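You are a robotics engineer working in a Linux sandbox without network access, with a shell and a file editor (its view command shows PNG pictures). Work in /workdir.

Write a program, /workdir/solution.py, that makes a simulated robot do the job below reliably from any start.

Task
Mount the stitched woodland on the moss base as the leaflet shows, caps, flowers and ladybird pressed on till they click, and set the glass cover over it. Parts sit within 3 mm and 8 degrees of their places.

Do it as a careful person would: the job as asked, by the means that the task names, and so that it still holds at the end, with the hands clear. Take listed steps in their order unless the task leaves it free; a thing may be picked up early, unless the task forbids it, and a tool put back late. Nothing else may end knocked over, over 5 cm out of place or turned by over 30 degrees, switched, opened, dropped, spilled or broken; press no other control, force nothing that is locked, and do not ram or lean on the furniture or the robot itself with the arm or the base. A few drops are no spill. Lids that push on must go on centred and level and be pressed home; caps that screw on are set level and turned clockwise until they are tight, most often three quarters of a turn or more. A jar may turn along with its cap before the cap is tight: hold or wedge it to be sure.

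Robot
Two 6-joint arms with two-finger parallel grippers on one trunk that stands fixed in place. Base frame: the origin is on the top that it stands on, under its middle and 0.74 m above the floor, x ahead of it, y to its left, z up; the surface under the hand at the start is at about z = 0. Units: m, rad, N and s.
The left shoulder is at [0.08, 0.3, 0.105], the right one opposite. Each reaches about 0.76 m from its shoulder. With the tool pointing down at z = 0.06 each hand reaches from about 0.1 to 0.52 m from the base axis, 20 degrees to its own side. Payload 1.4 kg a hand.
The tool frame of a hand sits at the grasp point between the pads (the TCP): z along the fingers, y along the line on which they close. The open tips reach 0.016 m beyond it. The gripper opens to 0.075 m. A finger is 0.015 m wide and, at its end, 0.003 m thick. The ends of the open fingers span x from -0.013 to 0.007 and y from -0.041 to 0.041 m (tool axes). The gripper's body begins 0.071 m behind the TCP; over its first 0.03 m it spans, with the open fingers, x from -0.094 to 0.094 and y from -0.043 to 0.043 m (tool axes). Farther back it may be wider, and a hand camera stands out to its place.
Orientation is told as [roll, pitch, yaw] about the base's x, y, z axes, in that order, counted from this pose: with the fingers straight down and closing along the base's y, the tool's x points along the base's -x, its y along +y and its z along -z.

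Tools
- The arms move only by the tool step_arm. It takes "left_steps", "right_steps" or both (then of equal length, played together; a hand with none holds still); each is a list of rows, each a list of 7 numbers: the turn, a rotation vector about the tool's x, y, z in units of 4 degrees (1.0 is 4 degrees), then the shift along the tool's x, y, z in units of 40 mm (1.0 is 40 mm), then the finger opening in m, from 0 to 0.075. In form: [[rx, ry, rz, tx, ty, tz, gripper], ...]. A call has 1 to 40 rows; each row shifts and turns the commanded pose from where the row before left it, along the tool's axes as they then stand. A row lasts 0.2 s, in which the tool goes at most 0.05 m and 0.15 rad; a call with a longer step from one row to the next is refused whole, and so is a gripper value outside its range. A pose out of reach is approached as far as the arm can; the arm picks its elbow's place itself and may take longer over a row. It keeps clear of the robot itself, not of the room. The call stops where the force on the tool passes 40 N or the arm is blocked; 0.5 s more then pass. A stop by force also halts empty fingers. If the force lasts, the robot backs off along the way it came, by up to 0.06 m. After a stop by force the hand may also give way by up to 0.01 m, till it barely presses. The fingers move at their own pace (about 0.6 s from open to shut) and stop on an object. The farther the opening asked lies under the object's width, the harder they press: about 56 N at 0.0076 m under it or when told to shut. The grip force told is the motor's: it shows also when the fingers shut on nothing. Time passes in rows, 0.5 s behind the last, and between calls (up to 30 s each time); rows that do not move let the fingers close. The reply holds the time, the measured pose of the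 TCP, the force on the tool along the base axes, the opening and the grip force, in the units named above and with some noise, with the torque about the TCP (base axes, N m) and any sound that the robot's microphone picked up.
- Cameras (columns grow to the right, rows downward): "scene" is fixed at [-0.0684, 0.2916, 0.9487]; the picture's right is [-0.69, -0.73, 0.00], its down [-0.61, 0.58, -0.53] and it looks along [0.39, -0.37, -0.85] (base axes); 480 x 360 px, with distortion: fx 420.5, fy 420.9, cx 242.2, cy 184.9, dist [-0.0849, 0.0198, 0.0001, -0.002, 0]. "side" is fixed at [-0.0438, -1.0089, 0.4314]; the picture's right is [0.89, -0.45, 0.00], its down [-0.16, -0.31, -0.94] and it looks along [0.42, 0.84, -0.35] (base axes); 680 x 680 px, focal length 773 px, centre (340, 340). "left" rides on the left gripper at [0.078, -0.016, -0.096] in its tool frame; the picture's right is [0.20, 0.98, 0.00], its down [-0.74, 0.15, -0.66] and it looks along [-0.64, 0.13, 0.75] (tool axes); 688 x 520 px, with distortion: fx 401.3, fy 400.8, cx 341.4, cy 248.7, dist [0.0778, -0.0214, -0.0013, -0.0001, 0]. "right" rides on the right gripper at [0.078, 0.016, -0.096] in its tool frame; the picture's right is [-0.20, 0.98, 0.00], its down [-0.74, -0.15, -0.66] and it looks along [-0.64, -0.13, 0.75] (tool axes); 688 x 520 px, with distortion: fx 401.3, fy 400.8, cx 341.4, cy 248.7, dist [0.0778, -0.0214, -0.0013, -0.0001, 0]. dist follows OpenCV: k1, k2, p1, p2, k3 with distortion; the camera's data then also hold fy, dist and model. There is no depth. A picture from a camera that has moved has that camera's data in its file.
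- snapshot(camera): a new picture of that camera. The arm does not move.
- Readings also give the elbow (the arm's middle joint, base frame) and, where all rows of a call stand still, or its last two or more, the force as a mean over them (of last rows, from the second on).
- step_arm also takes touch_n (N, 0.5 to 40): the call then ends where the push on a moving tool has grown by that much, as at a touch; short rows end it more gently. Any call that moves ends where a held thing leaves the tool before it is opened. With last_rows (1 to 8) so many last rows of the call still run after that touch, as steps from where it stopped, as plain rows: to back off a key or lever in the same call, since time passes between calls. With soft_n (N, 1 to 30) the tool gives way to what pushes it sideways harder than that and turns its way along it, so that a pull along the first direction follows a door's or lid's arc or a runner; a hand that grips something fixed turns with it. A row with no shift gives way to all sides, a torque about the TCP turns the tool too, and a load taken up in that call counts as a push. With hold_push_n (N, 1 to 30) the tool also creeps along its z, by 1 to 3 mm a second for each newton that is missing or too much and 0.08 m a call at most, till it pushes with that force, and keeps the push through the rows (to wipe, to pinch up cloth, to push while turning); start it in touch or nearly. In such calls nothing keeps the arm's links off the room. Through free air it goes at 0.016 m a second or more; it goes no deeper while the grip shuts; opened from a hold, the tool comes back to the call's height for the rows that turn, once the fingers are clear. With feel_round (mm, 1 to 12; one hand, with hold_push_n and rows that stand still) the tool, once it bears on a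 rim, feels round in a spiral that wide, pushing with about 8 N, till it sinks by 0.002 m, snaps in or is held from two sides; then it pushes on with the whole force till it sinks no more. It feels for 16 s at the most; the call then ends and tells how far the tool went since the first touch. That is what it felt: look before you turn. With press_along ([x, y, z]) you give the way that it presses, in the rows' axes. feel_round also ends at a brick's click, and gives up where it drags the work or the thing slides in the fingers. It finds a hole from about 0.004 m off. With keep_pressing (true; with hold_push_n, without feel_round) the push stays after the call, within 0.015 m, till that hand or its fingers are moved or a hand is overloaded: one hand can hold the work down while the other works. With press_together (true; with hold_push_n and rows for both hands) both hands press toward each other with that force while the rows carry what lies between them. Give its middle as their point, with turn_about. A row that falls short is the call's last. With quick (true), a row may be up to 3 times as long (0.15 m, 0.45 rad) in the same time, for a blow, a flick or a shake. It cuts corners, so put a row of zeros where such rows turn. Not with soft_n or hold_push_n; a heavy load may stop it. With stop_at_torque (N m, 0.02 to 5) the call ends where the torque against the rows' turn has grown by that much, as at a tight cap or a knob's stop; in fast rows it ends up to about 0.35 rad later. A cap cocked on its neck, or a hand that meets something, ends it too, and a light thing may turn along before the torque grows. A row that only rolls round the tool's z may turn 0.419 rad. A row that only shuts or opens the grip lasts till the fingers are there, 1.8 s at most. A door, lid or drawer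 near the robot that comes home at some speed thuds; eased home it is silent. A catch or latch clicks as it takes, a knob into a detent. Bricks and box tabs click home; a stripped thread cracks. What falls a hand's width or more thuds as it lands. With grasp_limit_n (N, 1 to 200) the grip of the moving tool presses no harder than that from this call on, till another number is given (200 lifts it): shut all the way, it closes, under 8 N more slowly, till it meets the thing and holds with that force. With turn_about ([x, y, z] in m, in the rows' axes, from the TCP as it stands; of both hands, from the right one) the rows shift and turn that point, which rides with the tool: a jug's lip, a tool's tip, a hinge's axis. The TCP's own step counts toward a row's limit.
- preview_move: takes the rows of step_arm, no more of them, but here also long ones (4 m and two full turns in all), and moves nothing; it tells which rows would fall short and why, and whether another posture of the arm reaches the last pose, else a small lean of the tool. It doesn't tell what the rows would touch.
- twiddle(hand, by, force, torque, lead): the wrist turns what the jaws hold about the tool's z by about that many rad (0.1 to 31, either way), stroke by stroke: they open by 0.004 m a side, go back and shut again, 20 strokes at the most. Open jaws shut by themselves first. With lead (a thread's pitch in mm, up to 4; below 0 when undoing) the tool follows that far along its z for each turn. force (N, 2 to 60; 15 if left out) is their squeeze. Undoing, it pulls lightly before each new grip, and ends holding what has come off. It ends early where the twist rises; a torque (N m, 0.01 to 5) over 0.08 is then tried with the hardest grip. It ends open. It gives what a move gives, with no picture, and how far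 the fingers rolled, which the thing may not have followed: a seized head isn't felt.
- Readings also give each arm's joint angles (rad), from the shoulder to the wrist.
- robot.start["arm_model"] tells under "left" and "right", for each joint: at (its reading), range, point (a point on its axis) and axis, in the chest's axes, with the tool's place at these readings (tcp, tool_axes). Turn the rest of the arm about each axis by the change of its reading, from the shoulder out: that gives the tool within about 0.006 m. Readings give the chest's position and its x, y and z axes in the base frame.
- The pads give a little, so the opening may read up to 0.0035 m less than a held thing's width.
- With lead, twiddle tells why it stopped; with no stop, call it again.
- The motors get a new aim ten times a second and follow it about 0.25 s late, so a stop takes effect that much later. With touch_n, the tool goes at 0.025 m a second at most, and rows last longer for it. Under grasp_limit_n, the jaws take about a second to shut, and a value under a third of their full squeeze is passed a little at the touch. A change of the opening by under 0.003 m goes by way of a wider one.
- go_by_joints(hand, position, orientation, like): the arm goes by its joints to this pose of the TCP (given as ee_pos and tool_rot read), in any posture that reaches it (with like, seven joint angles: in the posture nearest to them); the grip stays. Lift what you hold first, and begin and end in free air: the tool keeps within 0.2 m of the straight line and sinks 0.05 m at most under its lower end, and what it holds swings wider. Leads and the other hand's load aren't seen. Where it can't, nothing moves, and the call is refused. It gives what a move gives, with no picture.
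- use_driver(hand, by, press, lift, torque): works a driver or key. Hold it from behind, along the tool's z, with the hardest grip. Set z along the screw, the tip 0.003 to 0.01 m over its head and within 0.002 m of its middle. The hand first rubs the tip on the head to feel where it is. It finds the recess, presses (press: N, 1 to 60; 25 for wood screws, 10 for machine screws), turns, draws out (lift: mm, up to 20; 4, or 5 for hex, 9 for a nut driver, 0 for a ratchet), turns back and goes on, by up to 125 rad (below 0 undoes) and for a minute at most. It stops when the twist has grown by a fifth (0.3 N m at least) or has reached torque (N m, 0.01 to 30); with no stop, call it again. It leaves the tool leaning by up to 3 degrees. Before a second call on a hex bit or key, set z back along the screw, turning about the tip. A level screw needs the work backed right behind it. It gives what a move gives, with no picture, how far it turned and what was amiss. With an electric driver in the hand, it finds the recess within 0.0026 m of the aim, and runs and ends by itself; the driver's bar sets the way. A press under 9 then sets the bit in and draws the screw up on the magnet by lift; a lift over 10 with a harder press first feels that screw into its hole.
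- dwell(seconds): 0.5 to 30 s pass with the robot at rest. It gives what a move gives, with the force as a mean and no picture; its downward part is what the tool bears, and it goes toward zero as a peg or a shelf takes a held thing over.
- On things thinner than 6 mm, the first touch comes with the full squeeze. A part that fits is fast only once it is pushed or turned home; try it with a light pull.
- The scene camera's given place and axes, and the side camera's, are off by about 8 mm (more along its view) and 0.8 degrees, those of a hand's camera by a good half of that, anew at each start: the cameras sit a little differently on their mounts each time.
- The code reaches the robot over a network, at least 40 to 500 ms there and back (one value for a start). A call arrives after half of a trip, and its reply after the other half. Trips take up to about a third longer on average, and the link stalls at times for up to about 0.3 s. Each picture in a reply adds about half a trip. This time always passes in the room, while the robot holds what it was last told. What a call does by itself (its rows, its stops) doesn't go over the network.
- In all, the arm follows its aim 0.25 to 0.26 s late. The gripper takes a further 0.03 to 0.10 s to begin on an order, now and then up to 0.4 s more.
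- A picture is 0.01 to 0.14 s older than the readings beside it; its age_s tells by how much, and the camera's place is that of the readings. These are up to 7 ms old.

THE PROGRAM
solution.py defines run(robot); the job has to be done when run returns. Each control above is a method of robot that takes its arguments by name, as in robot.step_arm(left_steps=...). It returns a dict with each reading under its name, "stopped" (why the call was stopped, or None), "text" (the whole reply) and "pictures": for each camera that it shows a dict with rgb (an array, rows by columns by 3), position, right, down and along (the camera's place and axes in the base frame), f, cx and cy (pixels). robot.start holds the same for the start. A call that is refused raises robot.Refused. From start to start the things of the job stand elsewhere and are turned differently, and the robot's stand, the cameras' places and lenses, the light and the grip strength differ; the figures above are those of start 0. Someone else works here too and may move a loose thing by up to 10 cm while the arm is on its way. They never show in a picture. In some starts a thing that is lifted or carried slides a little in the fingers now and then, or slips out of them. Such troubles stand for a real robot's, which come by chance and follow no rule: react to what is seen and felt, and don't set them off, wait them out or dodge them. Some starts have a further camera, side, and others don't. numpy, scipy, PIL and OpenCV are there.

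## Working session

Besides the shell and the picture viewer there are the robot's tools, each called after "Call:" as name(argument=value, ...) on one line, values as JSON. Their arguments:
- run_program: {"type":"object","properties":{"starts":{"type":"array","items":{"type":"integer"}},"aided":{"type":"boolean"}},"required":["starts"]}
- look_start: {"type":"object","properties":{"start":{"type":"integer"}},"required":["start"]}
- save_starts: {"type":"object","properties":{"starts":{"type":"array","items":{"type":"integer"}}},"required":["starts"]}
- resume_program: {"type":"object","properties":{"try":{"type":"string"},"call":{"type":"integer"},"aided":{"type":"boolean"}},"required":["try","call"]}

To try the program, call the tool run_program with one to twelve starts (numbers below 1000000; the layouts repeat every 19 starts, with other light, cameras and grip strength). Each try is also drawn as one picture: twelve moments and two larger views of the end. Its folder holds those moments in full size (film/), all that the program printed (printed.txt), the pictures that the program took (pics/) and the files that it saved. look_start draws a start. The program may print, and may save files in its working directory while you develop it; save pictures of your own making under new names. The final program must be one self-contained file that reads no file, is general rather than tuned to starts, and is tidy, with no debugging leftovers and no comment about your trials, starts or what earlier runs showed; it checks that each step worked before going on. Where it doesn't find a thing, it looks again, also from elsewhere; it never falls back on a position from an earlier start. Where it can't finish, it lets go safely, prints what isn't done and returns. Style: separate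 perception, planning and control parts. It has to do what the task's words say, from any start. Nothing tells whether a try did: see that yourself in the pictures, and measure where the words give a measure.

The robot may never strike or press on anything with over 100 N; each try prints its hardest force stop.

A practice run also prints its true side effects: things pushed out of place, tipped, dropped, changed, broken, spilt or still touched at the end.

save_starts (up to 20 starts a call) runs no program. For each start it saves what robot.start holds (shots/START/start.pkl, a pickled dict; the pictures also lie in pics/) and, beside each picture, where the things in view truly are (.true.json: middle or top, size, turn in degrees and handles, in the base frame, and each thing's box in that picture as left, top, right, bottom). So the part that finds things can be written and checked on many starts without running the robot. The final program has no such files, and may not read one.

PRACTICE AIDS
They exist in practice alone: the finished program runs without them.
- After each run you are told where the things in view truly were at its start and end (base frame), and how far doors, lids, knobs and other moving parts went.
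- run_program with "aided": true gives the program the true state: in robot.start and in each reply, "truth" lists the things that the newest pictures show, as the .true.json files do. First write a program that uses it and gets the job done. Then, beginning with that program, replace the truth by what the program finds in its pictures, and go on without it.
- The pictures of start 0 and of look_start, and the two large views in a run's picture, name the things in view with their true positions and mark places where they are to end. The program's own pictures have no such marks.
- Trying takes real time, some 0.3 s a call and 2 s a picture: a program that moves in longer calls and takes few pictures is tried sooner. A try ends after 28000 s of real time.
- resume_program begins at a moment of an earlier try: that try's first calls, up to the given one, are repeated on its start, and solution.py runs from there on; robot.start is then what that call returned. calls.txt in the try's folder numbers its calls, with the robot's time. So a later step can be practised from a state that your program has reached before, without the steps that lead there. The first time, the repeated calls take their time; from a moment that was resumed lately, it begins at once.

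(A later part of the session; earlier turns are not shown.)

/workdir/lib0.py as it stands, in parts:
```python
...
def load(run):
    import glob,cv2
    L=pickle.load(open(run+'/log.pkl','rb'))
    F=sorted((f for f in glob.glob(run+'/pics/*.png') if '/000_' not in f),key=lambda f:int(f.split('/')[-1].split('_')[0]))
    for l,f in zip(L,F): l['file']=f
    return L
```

Call:
run_program(starts=[2,7], aided=true)

```text
start 2: the program ran to its end; ended at 93 s after 78 calls; force stops 0; side effects: none; picture: runs/007_start2/film.png
truly, at the start (base frame, m): moss base middle [0.316, -0.03, 0.017], turned -90.0 degrees; stitched snail middle [0.133, 0.406, 0.018], turned -48.0 degrees; stitched acorn middle [0.472, 0.096, 0.021], turned -49.0 degrees; stitched acorn middle [0.526, 0.278, 0.021], turned 65.0 degrees; tall fern middle [0.581, 0.201, 0.005], turned -52.0 degrees; short fern middle [0.456, -0.073, 0.005], turned 51.0 degrees; short toadstool stalk middle [0.585, 0.292, 0.023], turned -87.0 degrees; medium toadstool stalk middle [0.132, 0.06, 0.033], turned 98.0 degrees; tall toadstool stalk middle [0.421, 0.29, 0.05], turned -90.0 degrees; short flower stem middle [0.324, 0.101, 0.027], turned -58.0 degrees; tall flower stem middle [0.421, 0.22, 0.046], turned -90.0 degrees; glass cover middle [0.248, -0.399, 0.091], turned 81.0 degrees; toadstool cap middle [0.448, -0.256, 0.009], turned 90.0 degrees; toadstool cap middle [0.305, -0.241, 0.01], turned 118.0 degrees; toadstool cap middle [0.159, -0.19, 0.014], turned 24.0 degrees; flower head middle [0.178, 0.308, 0.009], turned 29.0 degrees
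truly, at the end (base frame, m): moss base middle [0.316, -0.03, 0.017], turned -90.0 degrees; stitched snail middle [0.133, 0.406, 0.018], turned -48.0 degrees; stitched acorn middle [0.472, 0.096, 0.021], turned -49.0 degrees; stitched acorn middle [0.526, 0.278, 0.021], turned 65.0 degrees; tall fern middle [0.581, 0.201, 0.005], turned -52.0 degrees; short fern middle [0.456, -0.073, 0.005], turned 51.0 degrees; short toadstool stalk middle [0.585, 0.292, 0.023], turned -87.0 degrees; medium toadstool stalk middle [0.132, 0.06, 0.033], turned 98.0 degrees; tall toadstool stalk middle [0.421, 0.29, 0.05], turned -90.0 degrees; short flower stem middle [0.324, 0.101, 0.027], turned -58.0 degrees; tall flower stem middle [0.421, 0.22, 0.046], turned -90.0 degrees; glass cover middle [0.248, -0.399, 0.091], turned 81.0 degrees; toadstool cap middle [0.448, -0.256, 0.009], turned 90.0 degrees; toadstool cap middle [0.305, -0.241, 0.01], turned 118.0 degrees; toadstool cap middle [0.159, -0.19, 0.014], turned 24.0 degrees; flower head middle [0.178, 0.308, 0.009], turned 29.0 degrees
clock: 86.6
left_ee_pos: [0.3256, 0.3024, 0.0447]
left_tool_rot: [0.016, 0.018, 0.293]
left_contact_force: [-1.2, 0.2, -1.8]
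left_mean force: [-0.78, 0.09, -2.09]
left_moment: [0.05, -0.07, -0.09]
left_width: 0.0
left_grasp_force: 45.1
left_joint angles: [-0.044, 0.204, 0.0, 1.927, 1.031, 1.583, 0.25]
left_elbow: [0.134, 0.303, 0.3639]
right_ee_pos: [0.2945, -0.5246, 0.1285]
right_tool_rot: [0.007, 0.024, -0.016]
right_contact_force: [0.2, 0.7, -0.1]
right_mean force: [0.07, -0.19, 0.09]
right_moment: [-0.03, 0.01, -0.01]
right_width: 0.0749
right_grasp_force: 0.1
right_joint angles: [-0.675, 0.356, 0.0, 1.395, 1.414, 1.58, -0.66]
right_elbow: [0.1481, -0.37, 0.352]
left joints allow a turn about the tool's z of: [2.443, -1.745]
chest position: [-0.0, -0.0001, 0.1049]
chest axes: [[1.0, 0.0, 0.0], [0.0, 1.0, 0.0], [0.0, 0.0, 1.0]]
stopped in row 12 (left hand): the force on the tool changed by as much as was asked; the commanded pose now lies on the row's line, as far along as the tool got | nt: [0.02, 0.02, -0.02]
right_width: 0.0749
right_grasp_force: 0.1
right_joint angles: [-0.675, 0.356, 0.0, 1.395, 1.414, 1.58, -0.66]
right_elbow: [0.1481, -0.37, 0.352]
left joints allow a turn about the tool's z of: [2.443, -1.745]
chest position: [-0.0, -0.0001, 0.1049]
chest axes: [[1.0, 0.0, 0.0], [0.0, 1.0, 0.0], [0.0, 0.0, 1.0]]
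stopped in row 12 (left hand): the force on the tool changed by as much as was asked; the commanded pose now lies on the row's line, as far along as the tool got [0.331, 0.3029, 0.0332]
[0.3309, 0.3029, 0.0334] [0.6, 0.7, 1.2]
[0.3309, 0.3029, 0.0334] [-0.6, 0.2, 0.9]
[0.3272, 0.3024, 0.0653] [-0.2, -0.4, -1.3]

start 7: the program ran to its end; ended at 101 s after 78 calls; force stops 0; side effects: none; picture: runs/007_start7/film.png
truly, at the start (base frame, m): moss base middle [0.301, -0.058, 0.017], turned -84.0 degrees; stitched snail middle [0.188, 0.332, 0.007], turned 111.0 degrees; stitched acorn middle [0.093, 0.031, 0.021], turned 144.0 degrees; stitched acorn middle [0.145, 0.345, 0.01], turned -126.0 degrees; tall fern middle [0.569, 0.261, 0.005], turned -14.0 degrees; short fern middle [0.191, 0.248, 0.005], turned -36.0 degrees; short toadstool stalk middle [0.234, 0.43, 0.023], turned -50.0 degrees; medium toadstool stalk middle [0.263, 0.093, 0.033], turned -47.0 degrees; tall toadstool stalk middle [0.421, 0.29, 0.05], turned -90.0 degrees; short flower stem middle [0.153, 0.374, 0.027], turned 55.0 degrees; tall flower stem middle [0.421, 0.22, 0.046], turned -90.0 degrees; glass cover middle [0.263, -0.444, 0.091], turned 88.0 degrees; toadstool cap middle [0.159, -0.218, 0.009], turned 176.0 degrees; toadstool cap middle [0.447, -0.254, 0.01], turned -91.0 degrees; toadstool cap middle [0.078, -0.15, 0.014], turned 97.0 degrees; flower head middle [0.14, 0.267, 0.009], turned 106.0 degrees
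truly, at the end (base frame, m): moss base middle [0.301, -0.058, 0.017], turned -84.0 degrees; stitched snail middle [0.188, 0.332, 0.007], turned 111.0 degrees; stitched acorn middle [0.093, 0.031, 0.021], turned 144.0 degrees; stitched acorn middle [0.145, 0.345, 0.01], turned -126.0 degrees; tall fern middle [0.569, 0.261, 0.005], turned -14.0 degrees; short fern middle [0.191, 0.248, 0.005], turned -36.0 degrees; short toadstool stalk middle [0.234, 0.43, 0.023], turned -50.0 degrees; medium toadstool stalk middle [0.263, 0.093, 0.033], turned -47.0 degrees; tall toadstool stalk middle [0.421, 0.29, 0.05], turned -90.0 degrees; short flower stem middle [0.153, 0.374, 0.027], turned 55.0 degrees; tall flower stem middle [0.421, 0.22, 0.046], turned -90.0 degrees; glass cover middle [0.263, -0.444, 0.091], turned 88.0 degrees; toadstool cap middle [0.159, -0.218, 0.009], turned 176.0 degrees; toadstool cap middle [0.447, -0.254, 0.01], turned -91.0 degrees; toadstool cap middle [0.078, -0.15, 0.014], turned 97.0 degrees; flower head middle [0.14, 0.267, 0.009], turned 106.0 degrees
clock: 94.0
left_ee_pos: [0.3254, 0.3027, 0.0444]
left_tool_rot: [0.014, 0.021, 0.295]
left_contact_force: [-1.3, 0.9, -1.5]
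left_mean force: [-1.03, 0.12, -2.22]
left_moment: [0.07, -0.03, -0.01]
left_width: 0.0
left_grasp_force: 39.4
left_joint angles: [-0.045, 0.208, 0.0, 1.925, 1.035, 1.58, 0.25]
left_elbow: [0.1339, 0.3029, 0.3631]
right_ee_pos: [0.3977, -0.2942, 0.1249]
right_tool_rot: [0.011, 0.01, -0.002]
right_contact_force: [0.3, 0.3, 0.3]
right_mean force: [0.08, 0.35, -0.4]
right_moment: [-0.01, 0.03, -0.02]
right_width: 0.0749
right_grasp_force: 0.0
right_joint angles: [0.01, 0.442, 0.0, 1.285, 1.424, 1.559, 0.012]
right_elbow: [0.193, -0.299, 0.344]
left joints allow a turn about the tool's z of: [2.443, -1.745]
chest position: [0.0001, -0.0, 0.1051]
chest axes: [[1.0, 0.0, 0.0], [0.0, 1.0, 0.0], [0.0, 0.0, 1.0]]
stopped in row 12 (left hand): the force on the tool changed by as much as was asked; the commanded pose now lies on the row's line, as far along as the tool got | _moment: [0.03, 0.0, 0.03]
right_width: 0.0749
right_grasp_force: 0.1
right_joint angles: [0.01, 0.442, 0.0, 1.285, 1.424, 1.559, 0.012]
right_elbow: [0.193, -0.299, 0.344]
left joints allow a turn about the tool's z of: [2.443, -1.92]
chest position: [0.0001, -0.0, 0.1051]
chest axes: [[1.0, 0.0, 0.0], [0.0, 1.0, 0.0], [0.0, 0.0, 1.0]]
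stopped in row 12 (left hand): the force on the tool changed by as much as was asked; the commanded pose now lies on the row's line, as far along as the tool got [0.3317, 0.3033, 0.033]
[0.3316, 0.3034, 0.033] [0.1, 0.1, 0.9]
[0.3316, 0.3033, 0.033] [0.3, 0.6, 1.5]
[0.3294, 0.3033, 0.0646] [-0.6, 0.5, -0.9]
```

```bash
cd /workdir; python3 - <<'E'
import pickle,numpy as np
np.set_printoptions(precision=1,suppress=True,linewidth=250)
for s in (2,7):
    L=pickle.load(open(f'runs/007_start{s}/log.pkl','rb'))
    S=[l for l in L if l[0]=='stair']
    for j in range(6): print(j,' '.join('%d'%round((l[1]-l[2])[j]*1000) for l in S))
    P=[l for l in L if l[0]=='press']
    print('z',' '.join('%.1f'%(l[5][2]*1000) for l in P));print('x',' '.join('%.1f'%(l[5][0]*1000-330) for l in P));print('Fz',' '.join('%.0f'%(l[3][2]) for l in P));print('Fx',' '.join('%.0f'%(l[3][0]) for l in P))
E
```

```text
0 5 3 5 6 4 7 6 7 3 4 5 6 2 1 0 -2 0 -2 -3 -5 -6 -6 -7 -3 -5 -5 -6 -7 -8 -6 -8 -5 -3 -2 -4 -1 -1 1 2 4 6 1 4 4
1 13 12 17 22 19 19 14 11 17 20 20 20 25 15 9 5 1 -4 -9 -13 -17 -20 -23 -24 -22 -20 -23 -22 -25 -27 -17 -12 -7 -2 4 8 13 13 17 19 15 18 16 13
2 13 5 0 -6 -10 -13 -20 -14 -19 -22 -25 -23 -27 -18 -13 -9 -5 1 6 11 12 13 17 18 16 13 15 14 17 19 10 5 0 -5 -11 -15 -20 -17 -22 -25 -19 -23 -18 -18
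3 -12 -7 -3 3 5 8 10 7 11 14 15 14 17 11 5 3 1 -3 -7 -10 -9 -10 -13 -12 -12 -12 -11 -12 -14 -18 -10 -6 -2 2 5 8 13 8 12 13 9 13 9 11
4 7 10 12 10 11 9 11 10 14 12 11 8 12 8 4 1 -3 -5 -9 -8 -11 -12 -12 -14 -13 -13 -13 -8 -10 -15 -9 -7 -3 1 4 7 11 9 13 11 10 14 12 12
5 -11 -9 -3 0 3 7 11 11 9 9 8 9 7 4 0 -5 -6 -10 -12 -14 -14 -12 -12 -6 -6 -7 -10 -11 -12 -11 -13 -8 -4 -1 3 6 10 14 15 8 9 6 7 6
z 52.6 50.8 48.3 46.8 44.2 42.2 39.2 35.7 33.1 32.9 32.8 32.6 32.5 32.3 32.2 32.1 32.2 32.4 32.5 32.7 32.9 33.1 33.3 34.4 35.9 38.9 41.9 44.7
x 0.4 1.1 0.7 1.6 1.9 2.7 1.9 2.3 2.4 2.4 2.4 2.4 2.4 2.4 2.4 2.3 2.3 2.3 2.3 2.3 2.3 2.2 1.7 -1.9 -3.7 -3.9 -4.0 -4.4
Fz 1 1 2 1 2 2 2 1 4 7 9 12 12 16 18 19 18 15 12 10 7 3 1 0 -1 -2 -2 -2
Fx 3 2 1 1 1 0 1 0 -0 2 2 2 2 3 4 2 2 2 1 0 -1 -1 -2 -2 -2 -2 -1 -1
0 3 6 7 4 4 3 4 4 4 4 3 5 3 2 -1 -2 -3 -3 -3 -6 -7 -8 -5 -7 -6 -7 -7 -7 -6 -5 -8 -5 -5 -3 -3 0 0 3 4 4 4 3 5 3
1 12 17 20 17 16 19 14 14 17 16 14 14 18 13 9 4 -1 -7 -10 -15 -19 -18 -21 -25 -28 -18 -23 -19 -19 -23 -19 -14 -9 -4 1 4 9 14 19 16 15 19 16 17
2 17 11 6 2 -5 -9 -14 -14 -20 -17 -18 -18 -20 -14 -10 -5 0 6 9 9 14 7 13 14 18 8 11 10 6 13 7 2 -3 -8 -13 -16 -21 -20 -23 -19 -18 -21 -18 -19
3 -17 -9 -6 -4 1 3 6 3 8 8 11 9 11 7 5 3 -2 -4 -7 -8 -12 -8 -13 -10 -15 -3 -6 -8 -4 -10 -6 -2 2 6 8 8 11 9 12 9 9 12 10 10
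4 8 7 9 11 12 10 11 10 13 13 12 10 13 9 7 3 0 -3 -9 -7 -11 -13 -15 -9 -13 -11 -11 -16 -11 -13 -9 -5 -1 1 5 9 13 9 13 12 11 15 14 11
5 -7 -4 0 2 7 5 7 6 6 3 8 8 6 3 -2 -5 -7 -10 -12 -15 -15 -14 -8 -10 -7 -10 -7 -11 -9 -8 -11 -8 -4 0 2 7 9 12 11 8 7 8 7 1
z 53.7 51.9 50.2 47.7 45.4 42.1 39.1 36.6 33.3 32.3 32.1 31.9 31.8 31.6 31.4 31.1 31.3 31.5 31.8 32.1 32.3 32.4 32.8 33.8 35.5 38.4 42.1 44.4
x 0.8 1.5 2.1 2.8 2.2 3.1 2.9 2.7 2.8 2.9 2.9 2.9 3.0 3.0 3.0 2.9 2.9 2.9 3.1 3.0 3.0 2.4 1.9 -2.5 -4.9 -4.8 -4.1 -4.6
Fz 2 2 1 2 1 2 2 2 2 5 8 10 12 15 18 20 18 15 12 9 6 3 1 -1 -2 -2 -2 -2
Fx 1 2 1 0 -0 0 1 0 -0 -0 -0 2 1 2 3 1 2 0 0 0 -1 1 -0 -2 -2 -2 -2 -1
```

```bash
cd /workdir && ls -la . src runs && cat build.py && cat src/*.py
```

```text
.:
total 1108
drwxr-xr-x  9 agent agent   4096 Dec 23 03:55 .
drwxr-xr-x 22 root  root    4096 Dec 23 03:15 ..
-rw-r--r--  1 agent agent   1888 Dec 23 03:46 PP.pkl
-rw-r--r--  1 agent agent    288 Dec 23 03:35 S.npy
drwxr-xr-x  2 agent agent   4096 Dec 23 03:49 __pycache__
-rw-r--r--  1 agent agent    207 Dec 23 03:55 build.py
-rw-r--r--  1 agent agent 996322 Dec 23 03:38 cal1.pkl
-rw-r--r--  1 agent agent    559 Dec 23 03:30 cal1.py
-rw-r--r--  1 agent agent    570 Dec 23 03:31 cal2.py
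-rw-r--r--  1 agent agent   3163 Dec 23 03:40 cal3.py
-rw-r--r--  1 agent agent   1013 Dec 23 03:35 cal4.py
-rw-r--r--  1 agent agent    260 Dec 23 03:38 cal5.py
-rw-r--r--  1 agent agent    410 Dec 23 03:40 cal6.py
-rw-r--r--  1 agent agent    682 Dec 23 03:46 calm.py
-rw-r--r--  1 agent agent    595 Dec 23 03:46 close.py
-rw-r--r--  1 agent agent   1377 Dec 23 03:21 kin.py
-rw-r--r--  1 agent agent   5843 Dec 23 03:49 lib0.py
-rw-r--r--  1 agent agent    833 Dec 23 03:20 mont.py
drwxr-xr-x  2 agent agent   4096 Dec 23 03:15 pics
drwxr-xr-x 22 agent agent   4096 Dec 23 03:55 runs
drwxr-xr-x 21 agent agent   4096 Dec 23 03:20 shots
-rw-r--r--  1 agent agent   9038 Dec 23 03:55 sol.py
-rw-r--r--  1 agent agent   1268 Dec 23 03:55 solution.py
drwxr-xr-x  2 agent agent   4096 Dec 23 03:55 src
drwxr-xr-x  3 agent agent   4096 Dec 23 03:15 start0
-rw-r--r--  1 agent agent   1620 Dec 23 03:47 surv.py
-rw-r--r--  1 agent agent    705 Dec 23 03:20 truth.py
drwxr-xr-x  2 agent agent   4096 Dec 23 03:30 v
-rw-r--r--  1 agent agent   4530 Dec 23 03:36 vis0.py

runs:
total 88
drwxr-xr-x 22 agent agent 4096 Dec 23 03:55 .
drwxr-xr-x  9 agent agent 4096 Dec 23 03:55 ..
drwxr-xr-x  4 agent agent 4096 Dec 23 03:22 002_start0
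drwxr-xr-x  4 agent agent 4096 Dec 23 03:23 003_start0
drwxr-xr-x  4 agent agent 4096 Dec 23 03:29 004_start17
drwxr-xr-x  4 agent agent 4096 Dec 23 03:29 004_start2
drwxr-xr-x  4 agent agent 4096 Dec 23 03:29 004_start4
drwxr-xr-x  4 agent agent 4096 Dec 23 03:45 005_start4
drwxr-xr-x  4 agent agent 4096 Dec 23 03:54 006_start0
drwxr-xr-x  4 agent agent 4096 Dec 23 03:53 006_start1
drwxr-xr-x  4 agent agent 4096 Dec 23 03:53 006_start11
drwxr-xr-x  4 agent agent 4096 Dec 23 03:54 006_start12
drwxr-xr-x  4 agent agent 4096 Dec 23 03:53 006_start13
drwxr-xr-x  4 agent agent 4096 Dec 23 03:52 006_start14
drwxr-xr-x  4 agent agent 4096 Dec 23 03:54 006_start16
drwxr-xr-x  4 agent agent 4096 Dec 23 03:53 006_start18
drwxr-xr-x  4 agent agent 4096 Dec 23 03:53 006_start3
drwxr-xr-x  4 agent agent 4096 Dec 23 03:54 006_start5
drwxr-xr-x  4 agent agent 4096 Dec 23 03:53 006_start6
drwxr-xr-x  4 agent agent 4096 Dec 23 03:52 006_start7
drwxr-xr-x  4 agent agent 4096 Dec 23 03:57 007_start2
drwxr-xr-x  4 agent agent 4096 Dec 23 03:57 007_start7

src:
total 24
drwxr-xr-x 2 agent agent 4096 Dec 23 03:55 .
drwxr-xr-x 9 agent agent 4096 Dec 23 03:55 ..
-rw-r--r-- 1 agent agent  453 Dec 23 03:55 00_head.py
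-rw-r--r-- 1 agent agent 3360 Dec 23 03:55 10_geometry.py
-rw-r--r-- 1 agent agent 5225 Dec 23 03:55 20_arm_model.py
import glob,sys
s=''.join(open(f).read() for f in sorted(glob.glob('/workdir/src/*.py')))
open('/workdir/sol.py','w').write(s)
if 'final' in sys.argv: open('/workdir/solution.py','w').write(s.rstrip()+'\n')
"""Mounts the stitched woodland on its moss base and sets the glass cover over it.

The file is in six parts: geometry, models of the robot and the kit, perception, planning,
control, and the job itself.  Lengths are in metres, angles in radians, poses are 4x4 matrices.
"""
import base64
import heapq
import itertools
import zlib
from dataclasses import dataclass, field
from functools import cached_property, lru_cache

import cv2
import numpy as np

# =============================================================================================
# Geometry
# =============================================================================================

MM = 1e-3
DEG = np.pi / 180
X, Y, Z = np.eye(3)
norm = np.linalg.norm


def unit(v):
    return v / np.maximum(norm(v, axis=-1, keepdims=True), 1e-12)


def wrap(angle):
    return (angle + np.pi) % (2 * np.pi) - np.pi


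def shift(v):
    """Pure translation(s)."""
    v = np.asarray(v, float)
    pose = np.tile(np.eye(4), v.shape[:-1] + (1, 1))
    pose[..., :3, 3] = v
    return pose


def _axis_turn(i, j, angle):
    angle = np.asarray(angle, float)
    pose = np.tile(np.eye(4), angle.shape + (1, 1))
    pose[..., i, i] = pose[..., j, j] = np.cos(angle)
    pose[..., j, i] = np.sin(angle)
    pose[..., i, j] = -pose[..., j, i]
    return pose


def turn_x(angle):
    return _axis_turn(1, 2, angle)


def turn_y(angle):
    return _axis_turn(2, 0, angle)


def turn_z(angle):
    return _axis_turn(0, 1, angle)


def turn(vector):
    """Pure rotation from a rotation vector."""
    pose = np.eye(4)
    pose[:3, :3] = cv2.Rodrigues(np.array(vector, float))[0]
    return pose


def turn_vector(pose):
    return cv2.Rodrigues(np.ascontiguousarray(pose[:3, :3]))[0].ravel()


def turn_onto(a, b):
    """The shortest rotation that takes direction a to direction b."""
    axis = np.cross(a, b)
    angle = np.arctan2(norm(axis), a @ b)
    if norm(axis) < 1e-9:
        axis = np.cross(a, X if abs(a[0]) < 0.9 else Y)
    return turn(unit(axis) * angle)


def angle_between(a, b):
    return np.arccos(np.clip(np.sum(unit(a) * unit(b), -1), -1, 1))


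def inverse(pose):
    out = np.zeros_like(pose)
    out[..., :3, :3] = np.swapaxes(pose[..., :3, :3], -1, -2)
    out[..., :3, 3:] = -out[..., :3, :3] @ pose[..., :3, 3:]
    out[..., 3, 3] = 1
    return out


def apply(pose, points):
    """Transforms a point or an (n, 3) array of points by a pose or a batch of poses."""
    points = np.asarray(points)
    if points.ndim == 1:
        return pose[..., :3, :3] @ points + pose[..., :3, 3]
    return points @ np.swapaxes(pose[..., :3, :3], -1, -2) + pose[..., None, :3, 3]


def about(point, rotation):
    """A rotation whose axis passes through the point."""
    return shift(point) @ rotation @ shift(-np.asarray(point, float))


def heading(pose):
    return np.arctan2(pose[..., 1, 0], pose[..., 0, 0])


def least_squares(residuals, start, rounds=8, step=1e-4):
    """Damped Gauss-Newton with numeric derivatives, for unknowns scaled to about one."""
    x = np.array(start, float)
    r = residuals(x)
    for _ in range(rounds):
        slope = np.stack([(residuals(x + d) - r) / step for d in np.eye(len(x)) * step], 1)
        move = -np.linalg.solve(slope.T @ slope + 1e-9 * np.eye(len(x)), slope.T @ r)
        for share in (1.0, 0.3, 0.1):
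            trial = residuals(x + share * move)
            if trial @ trial < r @ r:
                break
        else:
            break
        gain = r @ r - trial @ trial
        x, r = x + share * move, trial
        if gain < 1e-3:
            break
    return x


def soften(residual, scale):
    """Reshapes residuals so that their squares follow a Cauchy loss, which discounts outliers."""
    return np.sign(residual) * scale * np.sqrt(np.log1p((residual / scale) ** 2))


# =============================================================================================
# Models: the arms
# =============================================================================================

SIDES = {"left": 1, "right": -1}
UPPER_ARM, FOREARM, WRIST_LINK = 0.264, np.array([0.245, 0.0, 0.060]), 0.074
SHOULDER_OFFSET = 0.02
WRIST_TO_TOOL = turn_y(np.pi / 2) @ shift([0.044, 0.0, 0.1664])
TOOL_DOWN = turn_y(np.pi)
FULL_OPENING = 0.075

# Joints, alike for both arms: swivel, shoulder, elbow, wrist pitch, wrist yaw, roll.
JOINT_LOW = np.array([-2.58, -1.535, 0.035, -1.535, -1.535, -2.059])
JOINT_HIGH = np.array([2.58, 2.059, 3.054, 1.535, 1.535, 2.059])

CAMERA_MOUNT = {1: shift([0.0783, -0.01625, -0.09625]) @ turn([-0.5993, -0.4881, 1.3047]),
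                -1: shift([0.0783, 0.01625, -0.09625]) @ turn([-0.5150, -0.6328, 1.6903])}


def swivel_point(side):
    return np.array([0.06, 0.3 * side, 0.105])


def link_frames(side, q):
    """Frames of upper arm, forearm, wrist link and tool for joint angles q (may be a batch)."""
    q = np.moveaxis(np.asarray(q, float), -1, 0)
    upper = shift(swivel_point(side)) @ turn_z(q[0]) @ shift(X * SHOULDER_OFFSET) @ turn_y(q[1])
    fore = upper @ shift(Z * UPPER_ARM) @ turn_y(q[2] - np.pi / 2)
    wrist = fore @ shift(FOREARM) @ turn_y(q[3])
    tool = wrist @ shift(X * WRIST_LINK) @ turn_z(q[4]) @ turn_x(q[5]) @ WRIST_TO_TOOL
    return upper, fore, wrist, tool


def forward(side, q):
    return link_frames(side, q)[3]


def backward(side, tool):
    """Elbow-up joint angles for tool pose(s); NaN where the arm is too short."""
    flange = tool @ inverse(WRIST_TO_TOOL)
    w = flange[..., :3, 3] - swivel_point(side)
    swivel = np.arctan2(w[..., 1], w[..., 0])
    local = turn_z(-swivel) @ flange
    yaw = np.arcsin(np.clip(local[..., 1, 0], -1, 1))
    pitch = np.arctan2(-local[..., 2, 0], local[..., 0, 0])
    rest = turn_z(-yaw) @ turn_y(-pitch) @ local
    roll = np.arctan2(rest[..., 2, 1], rest[..., 1, 1])
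    out = np.hypot(w[..., 0], w[..., 1]) - SHOULDER_OFFSET - WRIST_LINK * np.cos(pitch)
    up = w[..., 2] + WRIST_LINK * np.sin(pitch)
    fore = norm(FOREARM)
    cosine = (out ** 2 + up ** 2 - UPPER_ARM ** 2 - fore ** 2) / (2 * UPPER_ARM * fore)
    bend = np.arccos(np.where(abs(cosine) < 1, cosine, np.nan))
    shoulder = np.arctan2(out, up) - np.arctan2(fore * np.sin(bend),
                                                UPPER_ARM + fore * np.cos(bend))
    elbow = bend + np.arctan2(FOREARM[2], FOREARM[0])
    return np.stack([swivel, shoulder, elbow, pitch - shoulder - elbow + np.pi / 2, yaw, roll], -1)


def gravity_torques(q):
    """Torque of the arm's own weight about each joint, in N m."""
    upper, fore, wrist, tool = link_frames(1, q)
    centre = apply(wrist, X * WRIST_LINK)
    weights = [(13.7, apply(upper, Z * UPPER_ARM / 2)), (9.8, apply(fore, FOREARM / 2)),
               (4.6, apply(wrist, [0.0555, 0, 0.05])), (10.8, apply(tool, [-0.0376, 0, -0.1187]))]
    hinges = [(frame[..., :3, 3], frame[..., :3, 1]) for frame in (upper, fore, wrist)]
    hinges.append((centre, wrist[..., :3, 2]))
    torques = np.zeros(np.shape(q))
    for j, (point, axis) in enumerate(hinges):
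        moment = sum(weight * (place - point) for weight, place in weights[j:])
        torques[..., j + 1] = axis[..., 1] * moment[..., 0] - axis[..., 0] * moment[..., 1]
    return torques


class Kinematics:
    """Where a hand and its camera truly are, given the motors' angles.

    The errors are joint offsets, sag under gravity, a shift and lean of the whole arm, and the
    camera's seat on its mount.  They are given in units of their expected spread.
    """

    SPREAD = np.r_[0.025, 0.025, 0.05, 0.05, 0.04, 0.05,  0.0007, 0.002, 0.005, 0.008,
                   [0.012] * 3, [0.008] * 2,  [0.003] * 3, [0.006] * 3]
    USUAL_SAG = np.array([0.0023, 0.008, 0.004, 0.018])

    def __init__(self, side, errors=None):
        self.side = side
        self.errors = np.zeros(len(self.SPREAD)) if errors is None else errors
        e = self.errors * self.SPREAD
        self.offsets = e[:6]
        self.sag = np.r_[0, self.USUAL_SAG + e[6:10], 0]
        self.stand = shift(e[10:13]) @ about(swivel_point(side), turn([e[13], e[14], 0]))
        self.mount = shift(e[15:18]) @ CAMERA_MOUNT[side] @ turn(e[18:21])

    def frames(self, q, torques=None):
        torques = gravity_torques(q) if torques is None else torques
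        angles = q + self.offsets + self.sag * torques
        return [self.stand @ frame for frame in link_frames(self.side, angles)]

    def tool(self, q, torques=None):
        return self.frames(q, torques)[3]

    def motors(self, tool):
        """Motor angles that bring the tool to the pose(s); NaN where it is out of reach."""
        angles = backward(self.side, inverse(self.stand) @ tool) - self.offsets
        q = angles - self.sag * gravity_torques(angles)
        return angles - self.sag * gravity_torques(q)


def joint_room(q):
    """How far the joints are from their ends and the elbow from being straight; < 0 if beyond."""
    room = np.minimum(np.minimum(q - JOINT_LOW, JOINT_HIGH - q).min(-1), q[..., 2] - 0.5)
    return np.nan_to_num(room, nan=-1.0)
```

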